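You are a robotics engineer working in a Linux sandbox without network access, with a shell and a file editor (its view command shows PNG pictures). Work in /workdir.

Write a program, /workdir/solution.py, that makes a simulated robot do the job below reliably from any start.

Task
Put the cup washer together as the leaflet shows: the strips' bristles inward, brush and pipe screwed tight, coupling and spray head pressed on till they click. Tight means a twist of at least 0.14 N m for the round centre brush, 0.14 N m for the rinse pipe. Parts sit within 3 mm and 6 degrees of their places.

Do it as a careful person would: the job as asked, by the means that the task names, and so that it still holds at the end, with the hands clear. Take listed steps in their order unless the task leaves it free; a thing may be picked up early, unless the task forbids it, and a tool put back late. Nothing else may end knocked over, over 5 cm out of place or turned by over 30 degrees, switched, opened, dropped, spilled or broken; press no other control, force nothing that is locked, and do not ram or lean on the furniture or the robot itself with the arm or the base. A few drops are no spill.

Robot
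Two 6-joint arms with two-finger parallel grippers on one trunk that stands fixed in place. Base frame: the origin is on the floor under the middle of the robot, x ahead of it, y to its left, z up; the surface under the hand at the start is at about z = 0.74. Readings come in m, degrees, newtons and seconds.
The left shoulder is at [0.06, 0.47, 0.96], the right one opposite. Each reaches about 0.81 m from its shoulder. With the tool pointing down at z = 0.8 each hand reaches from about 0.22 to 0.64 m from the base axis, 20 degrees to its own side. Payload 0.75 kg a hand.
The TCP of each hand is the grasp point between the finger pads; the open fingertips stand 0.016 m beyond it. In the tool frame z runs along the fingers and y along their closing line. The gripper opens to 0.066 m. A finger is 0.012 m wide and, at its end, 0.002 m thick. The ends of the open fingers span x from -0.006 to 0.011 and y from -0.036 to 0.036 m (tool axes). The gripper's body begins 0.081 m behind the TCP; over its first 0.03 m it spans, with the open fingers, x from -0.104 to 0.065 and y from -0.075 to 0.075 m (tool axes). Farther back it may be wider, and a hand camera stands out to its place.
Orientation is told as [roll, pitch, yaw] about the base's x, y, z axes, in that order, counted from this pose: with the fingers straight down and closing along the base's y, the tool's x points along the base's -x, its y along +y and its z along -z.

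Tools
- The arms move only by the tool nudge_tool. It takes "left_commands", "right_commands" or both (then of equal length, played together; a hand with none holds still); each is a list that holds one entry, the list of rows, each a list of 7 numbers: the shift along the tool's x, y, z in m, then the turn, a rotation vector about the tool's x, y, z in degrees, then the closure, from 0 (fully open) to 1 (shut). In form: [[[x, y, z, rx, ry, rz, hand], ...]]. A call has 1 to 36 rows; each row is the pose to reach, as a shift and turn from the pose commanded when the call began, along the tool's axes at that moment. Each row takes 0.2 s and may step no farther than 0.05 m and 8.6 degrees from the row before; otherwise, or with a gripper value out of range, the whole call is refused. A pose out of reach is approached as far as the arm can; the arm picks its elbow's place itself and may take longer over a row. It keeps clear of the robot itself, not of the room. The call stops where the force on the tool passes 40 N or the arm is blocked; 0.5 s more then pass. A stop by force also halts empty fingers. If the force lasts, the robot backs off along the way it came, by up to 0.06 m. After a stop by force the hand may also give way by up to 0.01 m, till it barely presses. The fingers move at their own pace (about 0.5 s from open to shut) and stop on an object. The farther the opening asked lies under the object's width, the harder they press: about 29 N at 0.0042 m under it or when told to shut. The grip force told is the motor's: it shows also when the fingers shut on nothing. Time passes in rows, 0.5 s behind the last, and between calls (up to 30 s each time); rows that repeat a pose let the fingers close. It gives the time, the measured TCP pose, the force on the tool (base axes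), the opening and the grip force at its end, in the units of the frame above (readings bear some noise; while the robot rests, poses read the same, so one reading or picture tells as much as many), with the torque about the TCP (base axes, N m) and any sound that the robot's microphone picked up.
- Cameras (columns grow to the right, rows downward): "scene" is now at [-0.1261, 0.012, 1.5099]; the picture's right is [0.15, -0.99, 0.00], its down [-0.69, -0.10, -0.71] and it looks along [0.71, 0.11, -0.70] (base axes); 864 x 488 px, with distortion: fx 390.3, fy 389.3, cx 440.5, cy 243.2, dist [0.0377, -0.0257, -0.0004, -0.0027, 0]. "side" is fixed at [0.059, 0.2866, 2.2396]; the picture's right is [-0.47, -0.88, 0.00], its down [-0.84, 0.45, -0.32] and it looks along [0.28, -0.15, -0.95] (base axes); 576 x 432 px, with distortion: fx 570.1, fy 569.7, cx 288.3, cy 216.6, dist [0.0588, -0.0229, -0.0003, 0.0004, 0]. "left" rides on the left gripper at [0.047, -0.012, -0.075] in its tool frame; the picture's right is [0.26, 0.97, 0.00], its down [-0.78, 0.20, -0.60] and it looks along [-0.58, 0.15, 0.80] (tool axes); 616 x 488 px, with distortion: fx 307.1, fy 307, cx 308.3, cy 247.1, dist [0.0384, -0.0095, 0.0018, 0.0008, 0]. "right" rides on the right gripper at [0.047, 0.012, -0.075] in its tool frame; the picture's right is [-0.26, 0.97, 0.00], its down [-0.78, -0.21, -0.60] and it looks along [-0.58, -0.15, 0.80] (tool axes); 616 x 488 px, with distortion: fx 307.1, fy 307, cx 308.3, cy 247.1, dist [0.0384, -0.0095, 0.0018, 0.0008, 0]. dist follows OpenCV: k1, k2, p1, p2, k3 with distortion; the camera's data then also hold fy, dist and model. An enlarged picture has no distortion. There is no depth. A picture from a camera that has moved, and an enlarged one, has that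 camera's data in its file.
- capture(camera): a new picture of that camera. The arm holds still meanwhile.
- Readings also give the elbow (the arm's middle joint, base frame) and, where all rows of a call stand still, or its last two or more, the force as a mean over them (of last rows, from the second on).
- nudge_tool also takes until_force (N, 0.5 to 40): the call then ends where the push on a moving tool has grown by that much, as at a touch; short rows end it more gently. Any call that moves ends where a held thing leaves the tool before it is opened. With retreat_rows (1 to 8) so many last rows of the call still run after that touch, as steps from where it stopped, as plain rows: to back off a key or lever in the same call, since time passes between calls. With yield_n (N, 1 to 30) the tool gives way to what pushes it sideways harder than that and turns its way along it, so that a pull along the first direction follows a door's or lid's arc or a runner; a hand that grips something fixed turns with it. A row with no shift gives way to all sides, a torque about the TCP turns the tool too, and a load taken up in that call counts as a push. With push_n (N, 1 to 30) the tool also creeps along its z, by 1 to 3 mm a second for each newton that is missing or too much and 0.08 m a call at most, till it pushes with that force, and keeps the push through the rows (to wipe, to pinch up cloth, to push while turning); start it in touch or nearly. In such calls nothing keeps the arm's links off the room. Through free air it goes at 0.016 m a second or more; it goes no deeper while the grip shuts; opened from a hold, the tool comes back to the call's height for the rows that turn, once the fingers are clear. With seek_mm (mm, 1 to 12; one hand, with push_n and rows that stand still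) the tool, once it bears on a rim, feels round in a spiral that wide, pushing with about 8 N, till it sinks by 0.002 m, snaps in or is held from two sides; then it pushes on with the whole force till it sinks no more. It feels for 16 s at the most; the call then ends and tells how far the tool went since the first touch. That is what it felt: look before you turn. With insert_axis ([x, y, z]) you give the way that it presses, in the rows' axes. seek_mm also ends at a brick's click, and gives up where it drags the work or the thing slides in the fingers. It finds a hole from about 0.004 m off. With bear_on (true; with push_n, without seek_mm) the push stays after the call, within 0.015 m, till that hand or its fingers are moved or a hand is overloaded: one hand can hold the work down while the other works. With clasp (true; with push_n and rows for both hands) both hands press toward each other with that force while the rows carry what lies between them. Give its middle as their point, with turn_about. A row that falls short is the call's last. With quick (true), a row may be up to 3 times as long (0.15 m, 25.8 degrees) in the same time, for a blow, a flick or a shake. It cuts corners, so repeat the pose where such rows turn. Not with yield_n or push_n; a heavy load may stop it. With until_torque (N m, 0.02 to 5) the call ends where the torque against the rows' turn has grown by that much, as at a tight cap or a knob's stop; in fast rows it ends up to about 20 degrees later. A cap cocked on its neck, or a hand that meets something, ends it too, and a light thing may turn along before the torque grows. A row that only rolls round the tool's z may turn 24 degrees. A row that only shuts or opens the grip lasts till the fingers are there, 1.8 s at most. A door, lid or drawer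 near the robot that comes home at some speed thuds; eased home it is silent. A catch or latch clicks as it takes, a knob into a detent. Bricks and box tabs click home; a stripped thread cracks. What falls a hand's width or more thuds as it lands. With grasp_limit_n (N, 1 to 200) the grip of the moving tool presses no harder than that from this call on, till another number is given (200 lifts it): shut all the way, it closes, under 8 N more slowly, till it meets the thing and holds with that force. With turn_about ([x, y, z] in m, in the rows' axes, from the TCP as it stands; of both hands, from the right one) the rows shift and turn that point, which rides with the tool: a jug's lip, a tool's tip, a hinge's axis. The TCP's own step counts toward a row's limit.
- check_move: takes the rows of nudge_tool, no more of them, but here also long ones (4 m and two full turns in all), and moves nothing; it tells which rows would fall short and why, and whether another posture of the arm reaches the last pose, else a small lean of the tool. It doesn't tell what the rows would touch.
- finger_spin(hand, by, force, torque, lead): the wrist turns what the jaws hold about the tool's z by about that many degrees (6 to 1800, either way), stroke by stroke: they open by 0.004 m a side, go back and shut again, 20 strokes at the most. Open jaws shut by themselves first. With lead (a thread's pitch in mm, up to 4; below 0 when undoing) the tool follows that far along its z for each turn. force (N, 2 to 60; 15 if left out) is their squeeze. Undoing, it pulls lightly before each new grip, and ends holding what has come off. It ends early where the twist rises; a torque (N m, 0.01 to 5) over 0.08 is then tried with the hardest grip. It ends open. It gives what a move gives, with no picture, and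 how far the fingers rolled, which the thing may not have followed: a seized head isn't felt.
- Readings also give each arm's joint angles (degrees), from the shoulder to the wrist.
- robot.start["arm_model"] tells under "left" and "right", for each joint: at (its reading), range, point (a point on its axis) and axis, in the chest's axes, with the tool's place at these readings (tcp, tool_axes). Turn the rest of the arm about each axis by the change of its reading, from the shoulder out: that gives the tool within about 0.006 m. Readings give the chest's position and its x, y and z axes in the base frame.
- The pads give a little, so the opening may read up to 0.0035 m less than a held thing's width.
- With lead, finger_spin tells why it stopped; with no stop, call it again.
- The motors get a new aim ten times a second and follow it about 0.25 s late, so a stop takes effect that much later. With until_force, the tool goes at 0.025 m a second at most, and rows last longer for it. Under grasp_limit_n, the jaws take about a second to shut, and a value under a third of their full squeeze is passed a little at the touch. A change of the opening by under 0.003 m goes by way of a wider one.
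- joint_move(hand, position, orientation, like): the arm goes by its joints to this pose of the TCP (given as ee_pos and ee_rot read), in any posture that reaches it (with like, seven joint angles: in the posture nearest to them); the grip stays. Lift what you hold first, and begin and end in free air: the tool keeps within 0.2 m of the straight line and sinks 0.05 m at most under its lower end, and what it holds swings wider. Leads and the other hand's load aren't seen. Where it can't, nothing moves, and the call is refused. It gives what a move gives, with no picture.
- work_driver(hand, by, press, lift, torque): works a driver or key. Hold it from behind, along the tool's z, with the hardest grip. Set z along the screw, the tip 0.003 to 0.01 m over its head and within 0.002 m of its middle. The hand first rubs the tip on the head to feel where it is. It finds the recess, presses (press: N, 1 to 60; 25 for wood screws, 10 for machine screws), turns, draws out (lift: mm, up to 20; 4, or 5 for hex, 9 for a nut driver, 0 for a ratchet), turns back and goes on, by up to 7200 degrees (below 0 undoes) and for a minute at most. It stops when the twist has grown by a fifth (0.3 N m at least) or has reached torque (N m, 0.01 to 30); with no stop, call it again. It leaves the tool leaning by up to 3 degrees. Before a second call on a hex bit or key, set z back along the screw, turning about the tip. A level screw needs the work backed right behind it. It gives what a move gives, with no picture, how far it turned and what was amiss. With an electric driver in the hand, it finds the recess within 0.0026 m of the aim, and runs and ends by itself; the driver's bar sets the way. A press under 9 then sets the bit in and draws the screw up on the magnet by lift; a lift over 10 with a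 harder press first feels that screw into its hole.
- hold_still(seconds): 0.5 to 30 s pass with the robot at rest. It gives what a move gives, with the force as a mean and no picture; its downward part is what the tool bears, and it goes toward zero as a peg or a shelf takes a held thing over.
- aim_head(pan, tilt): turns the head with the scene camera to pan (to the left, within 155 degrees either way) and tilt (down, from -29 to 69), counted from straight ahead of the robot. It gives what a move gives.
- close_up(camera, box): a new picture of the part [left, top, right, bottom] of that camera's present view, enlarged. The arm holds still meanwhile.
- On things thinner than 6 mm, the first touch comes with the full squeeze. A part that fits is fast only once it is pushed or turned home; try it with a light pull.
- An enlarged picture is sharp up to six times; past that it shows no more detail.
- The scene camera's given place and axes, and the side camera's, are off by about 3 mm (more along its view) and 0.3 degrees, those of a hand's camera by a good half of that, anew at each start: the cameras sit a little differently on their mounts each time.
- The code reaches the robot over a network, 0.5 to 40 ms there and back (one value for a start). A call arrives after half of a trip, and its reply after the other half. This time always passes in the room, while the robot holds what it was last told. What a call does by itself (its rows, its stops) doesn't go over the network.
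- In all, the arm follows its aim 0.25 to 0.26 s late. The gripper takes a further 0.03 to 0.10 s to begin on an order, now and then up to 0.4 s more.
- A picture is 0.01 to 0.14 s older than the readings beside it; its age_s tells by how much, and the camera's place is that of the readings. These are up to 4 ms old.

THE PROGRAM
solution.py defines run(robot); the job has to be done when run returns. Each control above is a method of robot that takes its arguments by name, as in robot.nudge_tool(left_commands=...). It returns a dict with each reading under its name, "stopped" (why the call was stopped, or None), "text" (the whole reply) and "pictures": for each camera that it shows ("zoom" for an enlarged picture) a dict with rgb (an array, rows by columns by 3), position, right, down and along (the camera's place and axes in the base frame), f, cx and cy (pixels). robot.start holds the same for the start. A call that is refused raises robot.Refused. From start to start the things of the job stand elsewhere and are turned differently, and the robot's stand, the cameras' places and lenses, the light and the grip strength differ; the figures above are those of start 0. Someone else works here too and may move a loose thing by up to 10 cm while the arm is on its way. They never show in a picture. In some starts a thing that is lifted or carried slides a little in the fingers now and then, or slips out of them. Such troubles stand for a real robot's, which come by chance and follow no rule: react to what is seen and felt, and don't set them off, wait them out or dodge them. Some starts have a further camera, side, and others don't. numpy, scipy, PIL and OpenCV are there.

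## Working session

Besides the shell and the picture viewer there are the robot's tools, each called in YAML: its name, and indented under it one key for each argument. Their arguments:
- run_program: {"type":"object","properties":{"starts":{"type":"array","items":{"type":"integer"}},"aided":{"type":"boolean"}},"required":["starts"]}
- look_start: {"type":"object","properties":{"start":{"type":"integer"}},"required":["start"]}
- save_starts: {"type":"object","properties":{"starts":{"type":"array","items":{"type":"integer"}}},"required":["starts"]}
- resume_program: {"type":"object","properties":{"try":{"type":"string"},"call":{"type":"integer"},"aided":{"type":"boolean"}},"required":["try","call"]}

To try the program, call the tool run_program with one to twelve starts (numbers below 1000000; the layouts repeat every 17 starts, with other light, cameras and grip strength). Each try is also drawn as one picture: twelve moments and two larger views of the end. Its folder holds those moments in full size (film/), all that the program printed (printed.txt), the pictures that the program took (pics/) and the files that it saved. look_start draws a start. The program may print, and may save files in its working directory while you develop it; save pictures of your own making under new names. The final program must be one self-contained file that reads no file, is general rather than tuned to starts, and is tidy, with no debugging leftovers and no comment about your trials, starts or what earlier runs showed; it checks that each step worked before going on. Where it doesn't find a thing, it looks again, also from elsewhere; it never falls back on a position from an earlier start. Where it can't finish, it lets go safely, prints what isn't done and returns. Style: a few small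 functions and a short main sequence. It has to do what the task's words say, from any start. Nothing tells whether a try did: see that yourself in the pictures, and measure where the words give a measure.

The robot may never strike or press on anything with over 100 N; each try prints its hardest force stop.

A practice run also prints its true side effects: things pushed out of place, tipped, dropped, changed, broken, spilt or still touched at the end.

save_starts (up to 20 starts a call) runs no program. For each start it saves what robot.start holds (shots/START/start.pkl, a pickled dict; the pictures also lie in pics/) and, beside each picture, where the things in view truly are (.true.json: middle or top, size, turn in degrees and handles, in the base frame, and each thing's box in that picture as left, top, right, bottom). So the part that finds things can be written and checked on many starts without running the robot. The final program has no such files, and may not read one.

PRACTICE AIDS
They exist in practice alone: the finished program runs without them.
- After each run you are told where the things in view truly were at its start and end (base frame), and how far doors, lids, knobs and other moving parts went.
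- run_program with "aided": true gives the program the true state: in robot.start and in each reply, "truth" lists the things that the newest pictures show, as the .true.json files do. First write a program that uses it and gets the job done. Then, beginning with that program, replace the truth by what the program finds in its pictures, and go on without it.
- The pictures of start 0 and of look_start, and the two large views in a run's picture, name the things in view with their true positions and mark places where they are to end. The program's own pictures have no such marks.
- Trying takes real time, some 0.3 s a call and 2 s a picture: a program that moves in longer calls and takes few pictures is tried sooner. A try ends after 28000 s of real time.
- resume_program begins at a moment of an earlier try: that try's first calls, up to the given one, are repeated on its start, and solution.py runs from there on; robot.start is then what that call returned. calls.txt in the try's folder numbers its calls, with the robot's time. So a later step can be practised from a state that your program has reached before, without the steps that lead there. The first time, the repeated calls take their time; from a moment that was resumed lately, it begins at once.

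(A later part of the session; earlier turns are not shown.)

```bash
cd /workdir && cat dev/10_geometry.py dev/20_fit.py dev/25_shapes.py
```

```text
"""Assemble the cup washer as its leaflet shows."""
import contextlib
import itertools
from dataclasses import dataclass

import cv2
import numpy as np
from scipy.spatial import ConvexHull
from scipy.spatial.transform import Rotation

MM = 0.001
TABLE = 0.74
UP = np.array([0.0, 0.0, 1.0])


# ---------------------------------------------------------------- poses (4 x 4 matrices)

def turn(x=0.0, y=0.0, z=0.0):
    """The pose that turns by this rotation vector, in degrees."""
    pose = np.eye(4)
    pose[:3, :3] = cv2.Rodrigues(np.radians(np.array([x, y, z], float)))[0]
    return pose


def shift(x=0.0, y=0.0, z=0.0):
    pose = np.eye(4)
    pose[:3, 3] = x, y, z
    return pose


def inv(pose):
    out = np.eye(4)
    out[:3, :3] = pose[:3, :3].T
    out[:3, 3] = -out[:3, :3] @ pose[:3, 3]
    return out


def apply(pose, points):
    return np.asarray(points) @ pose[:3, :3].T + pose[:3, 3]


def rotvec(pose):
    return Rotation.from_matrix(pose[:3, :3]).as_rotvec(degrees=True)


def twist(step, pivot):
    """The motion that turns by step[3:] degrees about pivot and shifts by step[:3]."""
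    return shift(*(pivot + step[:3])) @ turn(*step[3:]) @ shift(*-pivot)


def gap(start, end, pivot=None):
    """The step, in base axes and about pivot, whose twist leads from one pose to another."""
    pivot, motion = start[:3, 3] if pivot is None else pivot, end @ inv(start)
    return np.r_[apply(motion, pivot) - pivot, rotvec(motion)]


def bearing(vector):
    return np.degrees(np.arctan2(vector[1], vector[0]))


def wrap(angle, period=360.0):
    return (angle + period / 2) % period - period / 2


def norm(vector):
    return np.linalg.norm(vector, axis=-1)


def unit(vector):
    return vector / (norm(vector)[..., None] + 1e-12)


# ---------------------------------------------------------------- shapes, and fitting them to pictures

class Shape:
    """Edges and solids of a thing in its own frame. The builders take millimetres."""

    def __init__(self):
        self.samples = np.zeros((0, 10))
        self.tubes, self.hulls, self.clouds = [], [], []

    def _edge(self, points, tangents, radius, facing):
        for r in sorted({radius, -radius}):
            rows = np.c_[points * MM, tangents, 0 * points + facing, np.full(len(points), r * MM)]
            self.samples = np.vstack([self.samples, rows])
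        return self

    def circle(self, r, z, at=(0, 0), cut=0.0, rounded=False):
        """A level rim with a chamfer or a rounding: cut is above zero for an upper rim, below zero for a lower one."""
        rim = ring_of(24 + 6 * round(r / 4))
        along, facing = np.cross(UP, rim), unit(rim + np.sign(cut) * UP)
        if rounded:
            return self._edge((r - abs(cut)) * rim + (*at, z - cut), along, abs(cut), facing)
        self._edge(r * rim + (*at, z - cut), along, 0, facing * (cut > 0))
        return self._edge((r - abs(cut)) * rim + (*at, z), along, 0, facing * (cut < 0)) if cut else self

    def line(self, start, end, radius=0.0, facing=(0, 0, 0)):
        """A straight edge; with a radius, the outlines of a rod, or of its quarter that faces one way."""
        way = np.subtract(end, start, dtype=float)
        count = int(2 + 2 * np.sqrt(norm(way)))
        points = start + np.outer((np.arange(count) + 0.5) / count, way)
        return self._edge(points, np.tile(unit(way), (count, 1)), radius, unit(np.array(facing, float)))

    def tube(self, r, low, high, at=(0, 0), bore=0.0):
        self.tubes.append(np.array([*at, r, bore, low, high]) * MM)
        self.clouds.append(np.vstack([r * ring_of(24) + (*at, z) for z in (low, high)]) * MM)
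        return self

    def drum(self, r, low, high, at=(0, 0), bore=0.0, top=0.0, foot=0.0, rounded=False):
        """A tube with its outlines and rims; top and foot are the cuts of its rims."""
        self.tube(r - top / 3, low + foot / 3, high - top / 3, at, bore)
        self.line((*at, low + foot + 0.5), (*at, high - top - 0.5), r)
        self.circle(r, low, at, -foot).circle(r, high, at, top, rounded)
        return self.circle(bore, high, at) if bore else self

    def hull(self, corners):
        self.clouds.append(np.array(corners) * MM)
        self.hulls.append(np.unique(ConvexHull(self.clouds[-1]).equations.round(6), axis=0))
        return self

    def box(self, low, high, place=np.eye(4), edges=False):
        corners = apply(place, list(itertools.product(*zip(low, high))))
        for a, b in itertools.combinations(range(8 * edges), 2):
            if a ^ b in (1, 2, 4):
                self.line(corners[a], corners[b])
        return self.hull(corners)

    def corners(self, pose=np.eye(4)):
        return apply(pose, np.vstack(self.clouds))

    def outline(self, eye):
        """Points and tangents of all edges as they would be seen from eye, and which of them exist from there."""
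        points, tangents, facing, radius = np.split(self.samples, (3, 6, 9), axis=1)
        across = unit(np.cross(tangents, eye - points))
        toward = np.cross(across, tangents)
        sine = radius / np.maximum(np.abs(((eye - points) * toward).sum(1, keepdims=True)), 2 * np.abs(radius) + 1e-6)
        bulge = radius * (across * np.sqrt(1 - sine ** 2) + toward * sine)
        shown = np.where(radius == 0, unit(eye - points), unit(bulge) - 0.68 * facing)
        return points + bulge, tangents, (shown * facing).sum(1) >= 0

    def hides(self, points, eye):
        """Which points lie behind the solids, seen from eye."""
        way, far = unit(eye - points) + 1e-9, norm(eye - points)
        depth = np.zeros(len(points))
        for x, y, r, bore, low, high in self.tubes:
            ends = np.sort((np.array([low, high]) - points[:, 2:]) / way[:, 2:], 1).clip(0, far[:, None])
            offset, flat = points[:, :2] - (x, y), (way[:, :2] ** 2).sum(1)
            middle = -(offset * way[:, :2]).sum(1) / flat
            for radius, sign in ((r - 0.2 * MM, 1), (bore and bore + 0.2 * MM, -1)):
                half = np.sqrt(np.maximum(middle ** 2 - ((offset ** 2).sum(1) - radius ** 2) / flat, 0))
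                depth += sign * (np.minimum(ends[:, 1], middle + half) - np.maximum(ends[:, 0], middle - half)).clip(0)
        for planes in self.hulls:
            slope = way @ planes[:, :3].T
            cross = -(points @ planes[:, :3].T + planes[:, 3] + 0.1 * MM) / slope
            leave = np.minimum(np.where(slope > 0, cross, np.inf).min(1), far)
            depth += (leave - np.where(slope < 0, cross, 0).max(1).clip(0)).clip(0)
        return depth > 1.2 * MM

    def distance(self, points):
        """About how far the points are from the solids; below zero inside."""
        nearest = np.full(points.shape[:-1], np.inf)
        for x, y, r, bore, low, high in self.tubes:
            radial = norm(points[..., :2] - (x, y))
            sideways = np.maximum(radial - r, bore - radial if bore else -1)
            nearest = np.minimum(nearest, np.maximum(sideways, np.maximum(low - points[..., 2], points[..., 2] - high)))
        for planes in self.hulls:
            nearest = np.minimum(nearest, (points @ planes[:, :3].T + planes[:, 3]).max(-1))
        return nearest


def ring_of(count):
    angles = np.linspace(0, 2 * np.pi, count, endpoint=False)
    return np.c_[np.cos(angles), np.sin(angles), 0 * angles]


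class View:
    """An enlarged picture, its camera's pose (x right, y down, z along) and the (shape, pose) pairs in the way."""

    def __init__(self, picture):
        self.f, self.centre = picture["f"], np.array([picture["cx"], picture["cy"]])
        self.rgb = np.ascontiguousarray(picture["rgb"], np.uint8)
        self.size = np.array(self.rgb.shape[1::-1])
        self.pose = shift(*picture["position"])
        self.pose[:3, :3] = Rotation.from_matrix(np.c_[picture["right"], picture["down"], picture["along"]]).as_matrix()
        self.name, self.given, self.doubt, self.hand, self._blurred, self._slants = None, self.pose, None, None, {}, {}

    def project(self, points):
        local = apply(inv(self.pose), points)
        return self.f * local[..., :2] / np.maximum(local[..., 2:], 1e-3) + self.centre

    def slopes(self, points):
        """How the pixels of the points change as these move."""
        local = apply(inv(self.pose), points)[:, :, None]
        return (self.pose[:3, :2].T - local[:, :2] / local[:, 2:] * self.pose[:3, 2]) * self.f / local[:, 2:]

    def on_plane(self, pixels, z):
        flat = (np.asarray(pixels, float) - self.centre) / self.f
        rays, eye = flat @ self.pose[:3, :2].T + self.pose[:3, 2], self.pose[:3, 3]
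        return eye + rays * (z - eye[2]) / np.minimum(rays[..., 2:], -1e-3)

    def frames(self, pixels, margin=5):
        return ((pixels > margin) & (pixels < self.size - 1 - margin)).all(-1)

    def shows(self, points, bodies=()):
        """Which points are in the picture and hidden neither by the bodies nor by the camera's own hand."""
        seen = self.frames(self.project(points))
        for shape, pose in (*bodies, *([(self.hand[0], self.pose @ self.hand[1])] if self.hand else [])):
            seen[seen] = ~shape.hides(apply(inv(pose), points[seen]), apply(inv(pose), self.pose[:3, 3]))
        return seen

    def silhouette(self, shape, pose, shrink=1):
        mask = np.zeros(self.size[::-1] // shrink, np.uint8)
        for cloud in shape.clouds:
            pixels = np.clip(self.project(apply(pose, cloud)) / shrink, -9999, 9999)
            cv2.fillConvexPoly(mask, cv2.convexHull(pixels.round().astype(np.int32)), 1)
        return mask

    def blurred(self, blur):
        if blur not in self._blurred:
            self._blurred[blur] = cv2.GaussianBlur(self.rgb.astype(np.float32), (0, 0), blur)
        return self._blurred[blur]

    def agreement(self, pixels, normals, blur=1.0):
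        """Near 1 where a clear edge with that normal lies, about 0 on plain or patterned ground."""
        if blur not in self._slants:
            dy, dx = np.gradient(np.sqrt(self.blurred(1.0) + 15), axis=(0, 1))
            slant = np.dstack([(dx * dx - dy * dy).sum(-1), 2 * (dx * dy).sum(-1)])
            slant = slant / ((dx * dx + dy * dy).sum(-1, keepdims=True) + 0.02)
            self._slants[blur] = cv2.GaussianBlur(slant, (0, 0), blur - 0.5)
        x, y = np.moveaxis(normals, -1, 0)
        return (sample(self._slants[blur], pixels) * np.stack([x * x - y * y, 2 * x * y], -1)).sum(-1) * self.frames(pixels)

    def contrast(self, pixels, normals, blur):
        """How sharply the colour changes across the normals, between 0 and 1."""
        reach = normals * max(blur, 0.8)
        a, b = sample(self.blurred(blur), pixels + reach), sample(self.blurred(blur), pixels - reach)
        step = norm(a - b) / np.sqrt(norm(a + b) + 60)
        return step / (step + 1.0)


def sample(image, pixels):
    """The image's values at a table of pixels."""
    return cv2.remap(image, pixels.astype(np.float32), None, cv2.INTER_LINEAR, borderMode=cv2.BORDER_REPLICATE)


def visible_edges(shape, pose, view, others=()):
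    """Places, pixels and picture normals of the shape's edges that the view shows."""
    points, tangents, keep = shape.outline(apply(inv(pose), view.pose[:3, 3]))
    points, tangents = apply(pose, points), tangents @ pose[:3, :3].T
    keep[keep] = view.shows(points[keep], ((shape, pose), *others))
    pixels = view.project(points[keep])
    along = unit(view.project(points[keep] + tangents[keep] * 1e-4) - pixels)
    return points[keep], pixels, along[:, ::-1] * (1, -1)


def edge_offsets(view, pixels, normals, spread):
    """How far along its normal each edge is found in the picture, and with what weight."""
    blur = float(np.clip(round(spread / 3), 0.7, 2))
    steps = np.arange(-2.5 * spread - 1.5, 2.5 * spread + 1.6, blur * 0.7)
    rows = pixels[:, None] + steps[:, None] * normals[:, None]
    side = normals[:, None, ::-1] * (1.5, -1.5) * blur
    power = sum(view.contrast(rows + k * side, normals[:, None], blur) for k in (-1, 0, 1)) / 3
    before, here, after = power[:, :-2], power[:, 1:-1], power[:, 2:]
    peaks = steps[1:-1] + (steps[1] - steps[0]) * (after - before) / (2 * np.maximum(2 * here - before - after, 1e-6))
    weight = ((here > before) & (here >= after)) * here ** 3 * np.exp(-0.5 * (peaks / spread) ** 2)
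    total = weight.sum(1)
    return (weight * peaks).sum(1) / (total + 1e-9), total / (total + 0.015)


def doubt_of(sigmas, axes=np.eye(3)):
    """The covariance of a step that is uncertain by so many millimetres along and degrees about the axes."""
    basis = np.kron(np.eye(2), axes)
    return basis * np.maximum(np.multiply(sigmas, [MM] * 3 + [1] * 3), 1e-6) ** 2 @ basis.T


def repivot(doubt, offset):
    """The covariance of a step, told about a pivot that lies elsewhere by offset."""
    change = np.eye(6)
    change[:3, 3:] = np.radians(np.cross(np.eye(3), offset)).T
    return change @ doubt @ change.T


@dataclass
class Fit:
    pose: np.ndarray
    share: float  # of the visible edges that were found
    doubt: np.ndarray


def fit(shape, pose, view, doubt, pivot, others=(), prior=None, spreads=(8, 6, 4, 3, 2, 1.5, 1.5)):
    """Move the shape till its edges lie on those in the view; doubt tells how far, about pivot, it may be from prior."""
    prior = pose if prior is None else prior
    state, stiffness = gap(prior, pose, pivot), np.linalg.inv(doubt)
    for spread in spreads:
        points, pixels, normals = visible_edges(shape, pose, view, others)
        if len(points) == 0:
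            return Fit(prior, 0.0, doubt)
        offsets, found = edge_offsets(view, pixels, normals, spread)
        slope = np.einsum("ni,nij->nj", normals, view.slopes(points))
        jacobian = np.c_[slope, np.radians(np.cross(points - pivot - state[:3], slope))]
        weight = found / (1 + (offsets / spread) ** 2) / (spread ** 2 * (1 + len(points) / 60))
        matrix = stiffness + jacobian.T @ (jacobian * weight[:, None])
        state = state + np.linalg.solve(matrix, jacobian.T @ (offsets * weight) - stiffness @ state)
        pose = twist(state, pivot) @ prior
    matches = 0.4 * found * (np.abs(offsets) < spread) + 0.6 * view.agreement(pixels[None], normals[None])[0]
    return Fit(pose, matches.sum() / max(len(points), 30), np.linalg.inv(matrix))


def likely_steps(view, points, normals, doubt, pivot):
    """A few distinct steps about pivot, drawn by their doubt and then improved, at which some edges match well."""
    turning = np.radians(np.cross(np.eye(3), (points - pivot)[:, None])).swapaxes(1, 2)
    motions = np.concatenate([np.tile(np.eye(3), (len(points), 1, 1)), turning], 2)
    slopes = np.einsum("ni,nij->nj", normals, view.slopes(points) @ motions)
    stiffness, rng = np.linalg.inv(doubt), np.random.default_rng(0)

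    def draw(count, covariance):
        return rng.normal(size=(count, 6)) @ np.linalg.cholesky(covariance).T

    def score(steps):
        pixels = view.project(points + np.tensordot(steps, motions, (1, 2)))
        return view.agreement(pixels, normals, 2.0).mean(1) - 0.003 * (steps @ stiffness * steps).sum(1)

    steps = draw(6000, 2 * doubt)
    for keep, pixels in ((150, 6), (60, 5), (30, 3), (30, 2)):
        near = np.linalg.inv(4 * stiffness + slopes.T @ slopes / len(points) / pixels ** 2)
        trials = steps[np.argsort(-score(steps))[:keep], None] + np.vstack([np.zeros(6), draw(24, near)])
        steps = trials[range(keep), score(trials.reshape(-1, 6)).reshape(keep, -1).argmax(1)]
    chosen = []
    for step in steps[np.argsort(-score(steps))]:
        if all(np.abs(slopes @ (step - other)).mean() > 4 for other in chosen):
            chosen.append(step)
    return chosen[:3]


def search(shape, prior, view, doubt, pivot, others=()):
    """Fit a shape from its prior pose and, unless that finds most edges, from other likely poses too."""
    fits, (points, _, normals) = [fit(shape, prior, view, doubt, pivot, others)], visible_edges(shape, prior, view, others)
    if fits[0].share < 0.7 and len(points) > 10:
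        pick = np.linspace(0, len(points), min(len(points), 120), endpoint=False).astype(int)
        for step in likely_steps(view, points[pick], normals[pick], doubt, pivot):
            fits.append(fit(shape, twist(step, pivot) @ prior, view, doubt, pivot, others, prior, (5, 4, 3, 2, 1.5, 1.5)))
    return max(fits, key=lambda result: result.share)


# ---------------------------------------------------------------- the washer, its parts and the hand

POT, CAGE, SIEVE, STUD, NIPPLE = (-66, 0), (26, -54), (118, -52), (74, 0), (120.2, 54.2)
DECK = 34


def washer_shape():
    shape = Shape().box((-146.8, -78.8, 7), (146.8, 78.8, DECK - 1.2))
    corners = np.array([(-143.3, -75.3, 0), (143.3, -75.3, 0), (143.3, 75.3, 0), (-143.3, 75.3, 0)])
    for (z, sign), k in itertools.product(((10.5, -1), (29, 1)), range(4)):
        shape.line(corners[k - 1] + z * UP, corners[k] + z * UP, 4.7, unit(corners[k - 1] + corners[k]) + sign * UP)
    shape.drum(64, DECK, 154, POT, 60).circle(11, 40, POT)
    shape.drum(15.5, DECK, 46.3, CAGE, 12.5, 0.8, rounded=True).drum(18.5, DECK, 42.2, SIEVE, 15.6, 0.8, rounded=True)
    shape.drum(12.8, DECK, 46, STUD).drum(4.5, 46, 59.3, STUD, top=1.2)
    shape.drum(12.8, DECK, 39.8, NIPPLE).drum(7.1, 40, 58, NIPPLE, top=1.3)
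    for k, side in itertools.product(range(4), (1, -1)):
        rib = [(56, 12.9), (50, 12.9), (50, 9.5), (47, 9.5), (47, 16), (56, 16)]
        rib = apply(shift(*POT, 152) @ turn(z=45 + 90 * k), [(x, side * y, 0) for x, y in rib])
        for a in (0, 3, 4):
            shape.line(rib[a], rib[a + 1])
    return shape


def pipe_on(shape, at=(0, 0), z=0):
    return shape.drum(13, z, z + 22, at).drum(7, z + 22, z + 125, at, top=1.4)


def rest_shape():
    shape = Shape().drum(12.8, 0, 18, bore=8.4, top=0.5)
    for k in range(4):
        shape.box((12, -3.5, 0), (45.6, 3.5, 6.5), turn(z=90 * k), edges=True)
    return shape


def hand_shape(opening, boxes=()):
    """The fingers, and some boxes of the hand's body, in the tool's frame."""
    shape, sections = Shape(), ((17, (0, 8), (0, 2)), (-52, (-28, 29), (3, 28)), (-81, (-20, 20), (3, 28)))
    for side in (1, -1):
        shape.hull([(x, side * (y + opening / 2 / MM), z) for z, xs, ys in sections for x in xs for y in ys])
    for corners in boxes:
        shape.box(*corners)
    return shape


WASHER, WASHER_WITH_PIPE = washer_shape(), pipe_on(washer_shape(), STUD, 46)
TABLE_TOP = Shape().box((-2000, -2000, -50), (2000, 2000, 0)), shift(z=TABLE)
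BODY_BOXES = (((-30, -75, -108), (30, 75, -81)), ((30, -22, -100), (66, 22, -72)),
              ((-104, -24, -150), (-55, 24, -100)), ((-30, -32, -235), (30, 32, -120)))
BRISTLES = [(x, y * side, z) for x, y in ((3, 6.5), (20, 9)) for side in (1, -1) for z in (14, 114)]
SHAPES = {
    "cage": Shape().drum(12, 0, 38).circle(10.3, 38),
    "sieve": Shape().drum(15, 0, 5).drum(6, 5, 28, top=1.4),
    "coupling": Shape().drum(14, 0, 22, foot=0.5).drum(11, 22, 32).drum(5.8, 33.8, 56, bore=3.9),
    "brush": Shape().tube(26, 16, 110).drum(9, 0, 14).line((0, 0, 113), (0, 0, 121), 9).drum(13, 122, 151, top=1.3),
    "strip": Shape().box((-3.1, -11.9, 0), (3.1, 11.9, 140), edges=True).hull(BRISTLES),
    "ring": Shape().drum(68, 0, 34, bore=47, top=6.5, rounded=True),
    "pipe": pipe_on(Shape()),
    "sleeve": Shape().drum(12, 0, 26, bore=7.7),
    "rest": rest_shape(),
    "head": Shape().drum(12, 0, 22, top=7, foot=0.5, rounded=True),
    "nut": pipe_on(Shape()),
    "socket": Shape().tube(15.5, 0, 38),
    "boss": Shape().tube(12.8, 0, 25),
    "nipple": Shape().tube(7.1, 0, 24),
}
```

```bash
cd /workdir && cat dev/30_kin.py dev/40_arm.py dev/45_rig.py
```

```text
# ---------------------------------------------------------------- the arms' kinematics

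SHOULDER = {"left": np.array([0.06, 0.47, 0.96]), "right": np.array([0.06, -0.47, 0.96])}
UPPER, FORE, HAND, CRANK = 0.3059, 0.3, 0.1997, 11.31
DOWN = turn(y=180)
LOWEST, HIGHEST = np.array([-170, -95, 30, -120, 15, -168]), np.array([170, 68.5, 165, 120, 121, 168])
STIFFNESS = np.array([75, 265, 227, 56, 100, 60])  # N m per radian
DRAG = np.array([0.23, 0.6, 0.42, 0.1, 0.15, 0.22])  # degrees that a joint trails for its friction
WEIGHTS = np.array([[0, 0, 0], [3.5, 2.3, 0], [0, 2.3, 1.35], [0, 0, 0.42], [0, 0, 0.47], [0, 0, 0]])  # N m of level links


def chain(side, q):
    """The frames after each of the six joints, and that of the TCP."""
    links = (shift(*SHOULDER[side]) @ turn(z=q[0]), turn(y=q[1] + CRANK), shift(z=UPPER) @ turn(y=q[2] - CRANK),
             turn(z=q[3]), shift(z=FORE) @ turn(y=q[4]), turn(z=q[5]), shift(z=HAND))
    return list(itertools.accumulate(links, np.matmul))


def forward(side, q):
    return chain(side, q)[-1]


def inverse(side, pose):
    """Joint angles (degrees, elbow up) for a TCP pose or an array of them; too far gives a straight elbow."""
    x, y, z = np.moveaxis(pose[..., :3, 3] - HAND * pose[..., :3, 2] - SHOULDER[side], -1, 0)
    far = np.minimum(np.sqrt(x * x + y * y + z * z), UPPER + FORE - 1e-6)
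    inner = np.arccos(np.clip((UPPER ** 2 + far ** 2 - FORE ** 2) / (2 * UPPER * far), -1, 1))
    bend = np.arccos(np.clip((far ** 2 - UPPER ** 2 - FORE ** 2) / (2 * UPPER * FORE), -1, 1))
    heading, lean = np.arctan2(y, x), np.arctan2(np.hypot(x, y), z) - inner
    forearm = Rotation.from_euler("ZY", np.stack([heading, lean + bend], -1)).as_matrix()
    rest = np.swapaxes(forearm, -1, -2) @ pose[..., :3, :3]
    angles = (heading, lean, bend, np.arctan2(rest[..., 1, 2], rest[..., 0, 2]),
              np.arccos(np.clip(rest[..., 2, 2], -1, 1)), np.arctan2(rest[..., 2, 1], -rest[..., 2, 0]))
    return np.degrees(np.stack(angles, -1)) + (0, -CRANK, CRANK, 0, 0, 0)


def leeway(side, pose):
    """How many degrees the joints keep from their limits; below zero the pose is out of reach."""
    q = inverse(side, pose)
    return np.minimum(q - LOWEST, HIGHEST - q).min(-1)


def give(side, q, push):
    """By how many degrees the joints yield to the arm's weight while the TCP pushes with this force."""
    *frames, tcp = chain(side, q)
    axes = np.array([frame[:3, k] for frame, k in zip(frames, (2, 1, 1, 2, 1, 2))])
    levers = axes @ np.cross(UP, [frames[1][:3, 2], frames[2][:3, 2], tcp[:3, 2]]).T
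    torques = np.cross(axes, tcp[:3, 3] - np.array(frames)[:, :3, 3]) @ push - (levers * WEIGHTS).sum(1)
    return np.degrees(torques / STIFFNESS)


def pose_read(reply, side):
    pose = shift(*reply[side + "_ee_pos"])
    pose[:3, :3] = Rotation.from_euler("xyz", reply[side + "_ee_rot"], degrees=True).as_matrix()
    return pose @ DOWN


def nearest_side(point):
    return "left" if point[1] > 0 else "right"


def tool_at(point, heading, tilt):
    """The TCP pose whose fingers close level and lean by tilt toward heading."""
    return shift(*point) @ turn(z=heading) @ turn(y=180 - tilt)


# ---------------------------------------------------------------- moving an arm

OPENING = 0.066
NO_PUSH = np.zeros(3)


class Trouble(Exception):
    """A step did not work."""


class Arm:
    """One soft arm. Its poses are true ones: the readings plus the joints' estimated offsets."""

    def __init__(self, robot, side):
        self.robot, self.side = robot, side
        self.offset, self.bias, self.closure, self.clicked, self.hold = np.zeros(6), np.zeros(6), 0.0, False, None
        self.home = tool_at((0.28, np.copysign(0.55, SHOULDER[side][1]), 1.08), np.copysign(20, SHOULDER[side][1]), 0)
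        self.update(robot.start)
        self.aim = self.read + give(side, self.read, NO_PUSH)

    def update(self, reply):
        self.reply, self.read = reply, inverse(self.side, pose_read(reply, self.side))
        self.width = reply[self.side + "_gripper_width"]
        self.clicked = self.clicked or "snap" in reply["text"]

    @property
    def pose(self):
        return forward(self.side, self.read + self.offset)

    def reset(self, pose):
        """Go to a pose by the joints, after which the commanded pose is known exactly."""
        angles = Rotation.from_matrix((pose @ DOWN)[:3, :3]).as_euler("xyz", degrees=True)
        self.update(self.robot.joint_move(hand=self.side, position=pose[:3, 3].tolist(), orientation=angles.tolist()))
        self.aim = inverse(self.side, pose)

    def send(self, aims, **options):
        """Play commanded joint angles as rows, with rows between where the steps are too long."""
        rows = []
        for before, aim in zip([self.aim, *aims], aims):
            poses = [forward(self.side, q) for q in np.linspace(before, aim, 13 if norm(aim - before) > 9 else 2)]
            steps = np.array([gap(a, b) for a, b in zip(poses, poses[1:])])
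            count = max(norm(steps[:, :3]).max() / 0.046, norm(steps[:, 3:]).max() / 8.2) * len(steps)
            rows += list(np.linspace(before, aim, int(count) + 2)[1:])
        for first in range(0, len(rows), 36):
            steps = [inv(forward(self.side, self.aim)) @ forward(self.side, q) for q in rows[first:first + 36]]
            commands = [[[*step[:3, 3].tolist(), *rotvec(step).tolist(), self.closure] for step in steps]]
            self.update(self.robot.nudge_tool(**{self.side + "_commands": commands}, **options))
            self.aim = rows[first:first + 36][-1]
            if self.reply["stopped"]:
                self.aim = self.read + give(self.side, self.read, NO_PUSH)
                if "until_torque" in options:
                    return
                raise Trouble(self.reply["stopped"])

    def follow(self, path, push=None):
        """Lead the joints along a path of true angles, aiming ahead by what weight, friction and a push take.

        Without a push the hand is in free air, and what the joints fall short teaches the bias.
        """
        path, aims = np.array(path) - self.offset, []
        for before, q in zip([self.read, *path], path):
            way = np.clip((q - before) / 0.1, -1, 1)
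            rest = q + give(self.side, q, NO_PUSH if push is None else push) + self.bias
            aims.append(rest + DRAG * way)
        self.send(aims + [aims[-1]] * 2 + [rest])
        if push is None:
            self.bias += 0.4 * np.clip(path[-1] - self.read, -1, 1) * np.abs(way)

    def track(self, goal, step=0.012):
        """The joint angles along the straight way to a pose."""
        start, way = self.pose, gap(self.pose, goal)
        count = int(max(norm(way[:3]) / step, norm(way[3:]) / 6)) + 1
        return [inverse(self.side, twist(way * (k + 1) / count, start[:3, 3]) @ start) for k in range(count)]

    def line(self, goal, step=0.012, push=None):
        self.follow(self.track(goal, step), push)

    def settle(self, goal, within=0.0012, tries=3):
        """Go to a pose, and again while the hand ends too far from it. Returns how far; height counts half."""
        for _ in range(tries):
            self.line(goal)
            if (miss := norm(gap(self.pose, goal)[:3] * (1, 1, 0.5))) < within:
                break
        return miss

    def press(self, force, depth=0.001):
        """Push down with this force, from where the hand stands."""
        self.line(shift(z=-depth) @ self.pose, push=-force * UP)

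    def relax(self):
        self.follow([self.read + self.offset], NO_PUSH)

    def grip(self, opening, limit=200):
        self.closure = float(np.clip(1 - opening / OPENING, 0, 1))
        self.send([self.aim] * 3, grasp_limit_n=limit)


# ---------------------------------------------------------------- cameras and calibration

SEEN = 0.38  # the least share of its edges by which a thing counts as seen
BLOCKS = {"left": [1, 1, 1.5, 3, 3, 3], "right": [1, 1, 1.5, 3, 3, 3],
          "left camera": [0.001] * 3 + [0.2] * 3, "right camera": [0.001] * 3 + [0.2] * 3,
          "scene camera": [0.003, 0.003, 0.005, 0.3, 0.3, 0.3], "washer": [0, 0, 0.0003, 0, 0, 0]}


class Rig:
    """The cameras, with a Kalman filter for the joints' offsets, the cameras' mounts and the washer's place."""

    def __init__(self, robot, arms):
        self.robot, self.arms = robot, arms
        self.state, self.covariance = np.zeros((len(BLOCKS), 6)), np.diag(np.ravel(list(BLOCKS.values())) ** 2)
        self.lenses = {name: View(robot.start["pictures"][name]) for name in ("left", "right", "scene")}
        self.shape = WASHER
        self.mounts = {side: inv(pose_read(robot.start, side)) @ self.lenses[side].pose for side in arms}

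    @property
    def washer(self):
        return shift(z=TABLE) @ shift(*self.state[-1, :3]) @ turn(*self.state[-1, 3:])

    def doubt(self, distance):
        """Allow for the washer to have slid by about this much."""
        self.covariance[-6:, -6:] += np.diag([distance, distance, 0, 0, 0, 300 * distance]) ** 2

    def place_washer(self, pose):
        self.state[-1, [0, 1, 5]] = *pose[:2, 3], bearing(pose[:3, 0])
        self.doubt(0.01)

    def true_camera(self, name, given, state):
        block = dict(zip(BLOCKS, state))
        if name in self.arms:
            read = self.arms[name].read
            given = forward(name, read + block[name]) @ inv(forward(name, read)) @ given
        return given @ twist(block[name + " camera"], np.zeros(3))

    def camera_in_hand(self, side):
        return self.mounts[side] @ twist(dict(zip(BLOCKS, self.state))[side + " camera"], np.zeros(3))

    def look(self, name, points=None, least=0.25):
        """An enlarged picture of some points, or of all that the camera sees."""
        lens = self.lenses[name]
        if name in self.arms:
            lens.pose = self.arms[name].pose @ self.mounts[name]
        middle, half = lens.size / 2, lens.size / 2
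        if points is not None:
            pixels = lens.project(points).clip(0, lens.size)
            half = half * np.clip((np.ptp(pixels, axis=0) / lens.size).max(), least, 1)
            middle = np.clip((pixels.min(0) + pixels.max(0)) / 2, half, lens.size - half)
        box = np.r_[middle - half, middle + half].round().astype(int).tolist()
        view = View(self.robot.close_up(camera=name, box=box)["pictures"]["zoom"])
        view.name = name
        view.pose = lens.pose = self.true_camera(name, view.given, self.state)
        if name in self.arms:
            view.hand = hand_shape(self.arms[name].width), inv(self.mounts[name])
        return view

    def expect(self, view):
        """How the washer's pose in the view, as a step about the camera, depends on the filter's state."""
        def seen(state):
            washer = shift(z=TABLE) @ shift(*state[-1, :3]) @ turn(*state[-1, 3:])
            return view.pose @ inv(self.true_camera(view.name, view.given, state)) @ washer
        steps = 1e-4 * np.eye(self.state.size).reshape(-1, *self.state.shape)
        return np.array([gap(self.washer, seen(self.state + step), view.pose[:3, 3]) for step in steps]).T / 1e-4

    def learn(self, slopes, surprise, noise):
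        """Update the filter; a great surprise means that the washer has slid."""
        if surprise @ np.linalg.solve(slopes @ self.covariance @ slopes.T + noise, surprise) > 25:
            note("surprise", surprise)
            self.doubt(0.01)
        gain = self.covariance @ slopes.T @ np.linalg.inv(slopes @ self.covariance @ slopes.T + noise)
        self.state += (gain @ surprise).reshape(self.state.shape)
        self.covariance -= gain @ slopes @ self.covariance
        self.covariance[:12, :12] += 0.02 ** 2 * np.eye(12)
        self.arms["left"].offset, self.arms["right"].offset = self.state[:2]

    def lock(self, view, others=()):
        """Fit the washer in a view, learn from it and set the view's pose by it; view.doubt is about the camera."""
        eye, slopes = view.pose[:3, 3], self.expect(view)
        wobble = doubt_of([0.8] * 3 + [0.25] * 3) * (1 if view.name in self.arms else 0.02)
        view.doubt = slopes @ self.covariance @ slopes.T + wobble
        found = search(self.shape, self.washer, view, 2.25 * np.diag(np.diag(view.doubt)), eye, others)
        note("lock", view, self.shape, found.pose, found.share)
        if found.share > SEEN:
            self.learn(slopes, gap(self.washer, found.pose, eye), found.doubt + wobble)
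            view.pose, view.doubt = self.washer @ inv(found.pose) @ view.pose, found.doubt
        return found.share > SEEN
```

```bash
cd /workdir && cat dev/50_plan.py
```

```text
# ---------------------------------------------------------------- the parts, and how to hold them

ALOFT = TABLE + 0.22
REACH = 0.596
GAPE = 0.016


@dataclass
class Kind:
    """How a kind of part is held and where it goes, in millimetres."""
    width: float  # between the fingers
    tips: float  # height of the fingertips on the part
    seat: tuple  # its foot in the washer's frame, when it is set down
    mouth: float = 0  # how far above that it begins to slide in
    shaft: float = 0  # how far it must come straight down before its mouth
    home: float = 0  # how much deeper it is pressed or screwed
    folds: int = 24  # how often it looks the same in one turn
    stand: float = 0  # how high above the table it is kept at first


KINDS = {
    "cage": Kind(24, 19, (*CAGE, DECK), 12),
    "sieve": Kind(12, 11.5, (*SIEVE, DECK), 8),
    "coupling": Kind(28, 4, (*NIPPLE, 41), 17, home=1),
    "brush": Kind(26, 128, (*POT, 46), 10.5, 100, home=6, stand=16),
    "strip": Kind(24, 123, (*POT, DECK), 118, folds=1, stand=16),
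    "ring": Kind(21, 12, (*POT, 146), 8, 20),
    "pipe": Kind(14, 85, (*STUD, 52), 7, home=6, stand=16),
    "sleeve": Kind(24, 6, (*STUD, 68), 103),
    "rest": Kind(26, 3.5, (*STUD, 94), 77, folds=4),
    "head": Kind(24, 3.5, (*STUD, 160), 11, home=3),
    "nut": Kind(26, 4, (*STUD, 46)),
    "socket": Kind(31, 3.5, (*CAGE, DECK)),
    "boss": Kind(25.6, 3.5, (*STUD, DECK)),
    "nipple": Kind(14.2, 11, (*NIPPLE, DECK)),
}
LEAFLET = ["cage", "sieve", "coupling", "brush", *["strip"] * 4, "ring", "pipe", "sleeve", "rest", "head"]


class Part:
    """A part is first loose, then seated, and done once it needs no more pressing or screwing."""

    def __init__(self, name, channel=0):
        self.name, self.kind, self.shape = name, KINDS[name], SHAPES[name]
        self.seat = shift(*MM * np.array(self.kind.seat))
        if name == "strip":
            self.seat = self.seat @ turn(z=45 + 90 * channel) @ shift(x=0.0542) @ turn(z=180)
        self.pose, self.stand, self.seated, self.done = None, None, False, False
        self.spins = np.array([turn(z=360 * k / self.kind.folds) for k in range(self.kind.folds)])
        self.radius = norm(self.shape.corners()[:, :2]).max()

    @property
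    def lying(self):
        return self.pose[2, 2] < 0.7

    def grasps(self):
        """The TCP poses on the part, each with its tilt and the width that it spans."""
        headings = {"strip": (0, 90, 180, 270), "rest": (45,), "ring": (90, 270)}.get(self.name, (0,))
        at = (0.058 if self.name == "ring" else 0, 0, self.kind.tips * MM)
        tilts = [*range(-130, -30, 10), *range(40, 140, 10)] if self.lying else [*range(-50, 61, 10), 45]
        tilts = range(-35, 36, 5) if self.name == "strip" and not self.lying else tilts
        for heading, tilt, back in itertools.product(headings, tilts, (0, 3, 6) if self.lying else (0,)):
            width = 6 if self.name == "strip" and heading % 180 else self.kind.width
            yield pinch(at, heading, tilt) @ shift(z=-back * MM), abs(tilt - 5) + 5 * back, width * MM


@dataclass
class Hold:
    """A part in a hand: grasp is the TCP's pose on the part, spin the part's turn where it is put."""
    arm: Arm
    part: Part
    grasp: np.ndarray
    width: float
    spin: np.ndarray
    origin: np.ndarray = None  # where it was picked up

    @property
    def pose(self):
        return self.arm.pose @ inv(self.grasp)

    @property
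    def load(self):
        """How far the part may hang below the TCP."""
        return self.grasp[2, 3]

    @property
    def firm(self):
        return abs(self.arm.width + 0.0015 - self.width) < 0.004


class Cell:
    """The robot and all that is known of the things on the table."""

    def __init__(self, robot):
        self.robot = robot
        self.arms = {side: Arm(robot, side) for side in SHOULDER}
        self.rig = Rig(robot, self.arms)
        self.parts = [Part(name, k) for k, name in enumerate(LEAFLET)]
        self.room, self.table = None, np.zeros(GRID.shape[:2], bool)
        self.decoys = []  # the names and places of parts that a closer look did not confirm
        self.barred = []  # the names of hitches that no hand could take, each with the washer's place at that time
        self.caution = 0.0  # how much nearer than usual the washer is wanted for the present step

    def want_nearer(self):
        self.caution = min(self.caution + 0.02, 0.08)

    def other(self, arm):
        return next(other for other in self.arms.values() if other is not arm)

    def held(self):
        return next((arm.hold for arm in self.arms.values() if arm.hold), None)

    def loose(self):
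        return [part for part in self.parts if not part.seated]

    def seat(self, part):
        return self.rig.washer @ part.seat

    def fixture(self, name):
        """Something that is fast on the washer, as a part to take hold of."""
        part = Part(name)
        part.pose, part.done = self.seat(part), True
        return part

    def bodies(self, but=None):
        """The parts and their stands as (shape, pose) pairs."""
        poses = [(part, self.seat(part) if part.seated else part.pose) for part in self.parts if part is not but]
        stands = [part.stand for part in self.parts if part.stand]
        return [(part.shape, pose) for part, pose in poses if pose is not None] + stands

    def solids(self, but=None):
        return [(WASHER, self.rig.washer), *self.bodies(but)]

    def hands(self, but=None):
        return [(hand_shape(arm.width, BODY_BOXES), arm.pose) for side, arm in self.arms.items() if side != but]


def pinch(point, heading, tilt):
    """The TCP pose whose pads lie on the vertical through a point, with their lowest corner as high as the point."""
    pose = tool_at(point, heading, tilt) @ shift(-0.003, 0, -0.007)
    return shift(z=point[2] - apply(pose, [(0, 0, 0.016), (0.008, 0, 0.016)])[:, 2].min()) @ pose


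def block_points(low, high):
    """Points about a centimetre apart on the faces of a box (millimetres)."""
    points = np.array(list(itertools.product(*(np.linspace(a, b, int(2 + (b - a) / 14)) for a, b in zip(low, high)))))
    return points[((points == low) | (points == high)).any(1)]


BODY = MM * np.vstack([block_points(*corners) for corners in BODY_BOXES])


def hand_points(opening):
    """Points on the hand in the tool's frame, and the margin that each is to keep."""
    tips = [(0, 0, 16), (8, 0, 16), (0, 2, 16), (8, 2, 16)]
    finger = np.linspace(tips, [(-28, 3, -52), (29, 3, -52), (-28, 28, -52), (29, 28, -52)], 10).reshape(-1, 3) * MM
    points = np.vstack([finger + (0, opening / 2, 0), finger * (1, -1, 1) - (0, opening / 2, 0), BODY])
    return points, np.interp(points[:, 2], (-0.08, 0.016), (0.008, 0.0018))


def clearance(poses, points, margins, bodies):
    """By how many times their margins (up to three) the points keep off the table and the bodies, for each pose."""
    points = points @ np.swapaxes(poses[:, :3, :3], 1, 2) + poses[:, None, :3, 3]
    nearest, lowest, highest = points[..., 2] - TABLE, points.min((0, 1)), points.max((0, 1))
    for shape, pose in bodies:
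        corners = shape.corners(pose)
        low, high = corners.min(0) - 0.025, corners.max(0) + 0.025
        if (low < highest).all() and (high > lowest).all():
            close = ((points > low) & (points < high)).all(-1)
            nearest[close] = np.minimum(nearest[close], shape.distance(apply(inv(pose), points[close])))
    return np.minimum(nearest / margins, 3).min(1)


def raised(side, poses, height):
    """The poses so much higher, and drawn toward the shoulder as far as the arm's length and the wrist's bend demand."""
    poses = shift(z=height) @ poses
    wrist = poses[..., :3, 3] - HAND * poses[..., :3, 2] - SHOULDER[side]
    inward, span = unit(wrist[..., :2]), norm(wrist[..., :2])[..., None]
    poses[..., :2, 3] -= inward * (span - np.sqrt(REACH ** 2 - wrist[..., 2:] ** 2)).clip(0)
    for _ in range(12):
        bent = inverse(side, poses)[..., 4:5] > HIGHEST[4] - 0.1
        if not bent.any():
            break
        poses[..., :2, 3] -= 0.008 * inward * bent
    return poses


def heights(pose, load):
    """The steps of height from a pose to where the hand, with a load that hangs so far below it, clears everything."""
    climb = max(ALOFT + load - pose[2, 3], 0.02)
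    return np.linspace(0, climb, int(climb / 0.025) + 2)


def comfort(side, poses, straight, opening, bodies, load):
    """How good it is to come down to each pose, straight for the last stretch; -inf where it can't be done."""
    slack = np.minimum(leeway(side, poses), leeway(side, shift(z=straight) @ poses))
    room, able, hand = np.full(len(poses), 3.0), slack > 0, hand_points(opening)
    for height in heights(poses[0], load):
        if able.any():
            above = raised(side, poses[able], height)
            room[able] = np.minimum(room[able], clearance(above, *hand, bodies)) * (leeway(side, above) > 0)
            able &= room > 1
    return np.where(able, np.minimum(slack, 15) / 5 + room - np.abs(inverse(side, poses)[:, 3]) / 60, -np.inf)


def pull(cell, part):
    """How far a part must be drawn straight up to come free of its stand or seat."""
    in_seat = norm((part.pose - cell.seat(part))[:2, 3]) < 0.015
    return MM * (part.kind.mouth + part.kind.shaft if in_seat else 1.3 * part.kind.stand) + 0.015


def takes(cell, part, straight):
    """The holds by which a part can be taken, each with a score for every spin of the part."""
    for arm, (grasp, strain, width) in itertools.product(cell.arms.values(), part.grasps()):
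        poses = part.pose @ part.spins @ grasp
        scores = comfort(arm.side, poses, straight, width + GAPE, cell.solids(part), grasp[2, 3]) - strain / 12
        if scores.max() > -np.inf:
            yield Hold(arm, part, grasp, width, np.eye(4)), scores


def best_hold(options):
    """The hold of the best (score, hold, spin) option, with its part turned by that spin; or None."""
    score, hold, spin = max(options, key=lambda option: option[0], default=(-np.inf, None, None))
    if score > -np.inf:
        hold.part.pose = hold.part.pose @ spin
        return hold
    return None


def hold_to_carry(cell, part, goal, straight=0.015):
    """The best way for one hand to take a part and bring it down on goal; or None."""
    options = []
    for hold, scores in takes(cell, part, pull(cell, part)):
        poses = goal @ part.spins @ hold.grasp
        ends = comfort(hold.arm.side, poses, straight, hold.width + GAPE / 2, cell.solids(part), hold.load)
        hold.spin = part.spins[ends.argmax()]
        options.append((scores.max() + ends.max(), hold, part.spins[scores.argmax()]))
    return best_hold(options)


def hold_to_move(cell, part, motion=np.eye(4)):
    """The best way for one hand to take a part and lead it through a motion without lifting it; or None."""
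    options = []
    for hold, scores in takes(cell, part, 0.02):
        starts = part.pose @ part.spins @ hold.grasp
        slack = np.minimum(leeway(hold.arm.side, motion @ starts), leeway(hold.arm.side, shift(z=0.02) @ motion @ starts))
        roll = np.abs(inverse(hold.arm.side, motion @ starts) - inverse(hold.arm.side, starts)).max(1)
        scores = np.where((slack > 1) & (roll < 120), scores + np.minimum(slack, 10) / 5, -np.inf)
        options.append((scores.max(), hold, part.spins[scores.argmax()]))
    return best_hold(options)


# ---------------------------------------------------------------- moving about

def rise(arm, load=0.0):
    arm.follow([inverse(arm.side, raised(arm.side, arm.pose, height)) for height in heights(arm.pose, load)[1:]])


def swing(arm, goal):
    """The joint angles that lead to a pose, on a way that sinks no lower than its ends."""
    floor, end = min(arm.pose[2, 3], goal[2, 3]), inverse(arm.side, goal)
    start = arm.read + arm.offset
    poses = [forward(arm.side, q) for q in np.linspace(start, end, int(np.abs(end - start).max() / 15) + 2)[1:]]
    return [inverse(arm.side, raised(arm.side, pose, max(floor - pose[2, 3], 0))) for pose in poses]


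def come_over(arm, goal, load=0.0):
    """Swing over a pose and come down to it."""
    top, *descent = [raised(arm.side, goal, height) for height in heights(goal, load)[::-1]]
    arm.follow(swing(arm, top) + [inverse(arm.side, pose) for pose in descent])


def park(arm):
    """Take the hand, with whatever it holds, out of the head camera's way."""
    load = arm.hold.load if arm.hold else 0.0
    if arm.pose[2, 3] < ALOFT + load - 0.005:
        rise(arm, load)
    if norm((arm.pose - arm.home)[:2, 3]) > 0.02:
        arm.follow(swing(arm, shift(z=max(ALOFT + load - arm.home[2, 3], 0)) @ arm.home))


def park_both(cell):
    for arm in sorted(cell.arms.values(), key=lambda arm: -arm.pose[2, 3]):
        park(arm)
```

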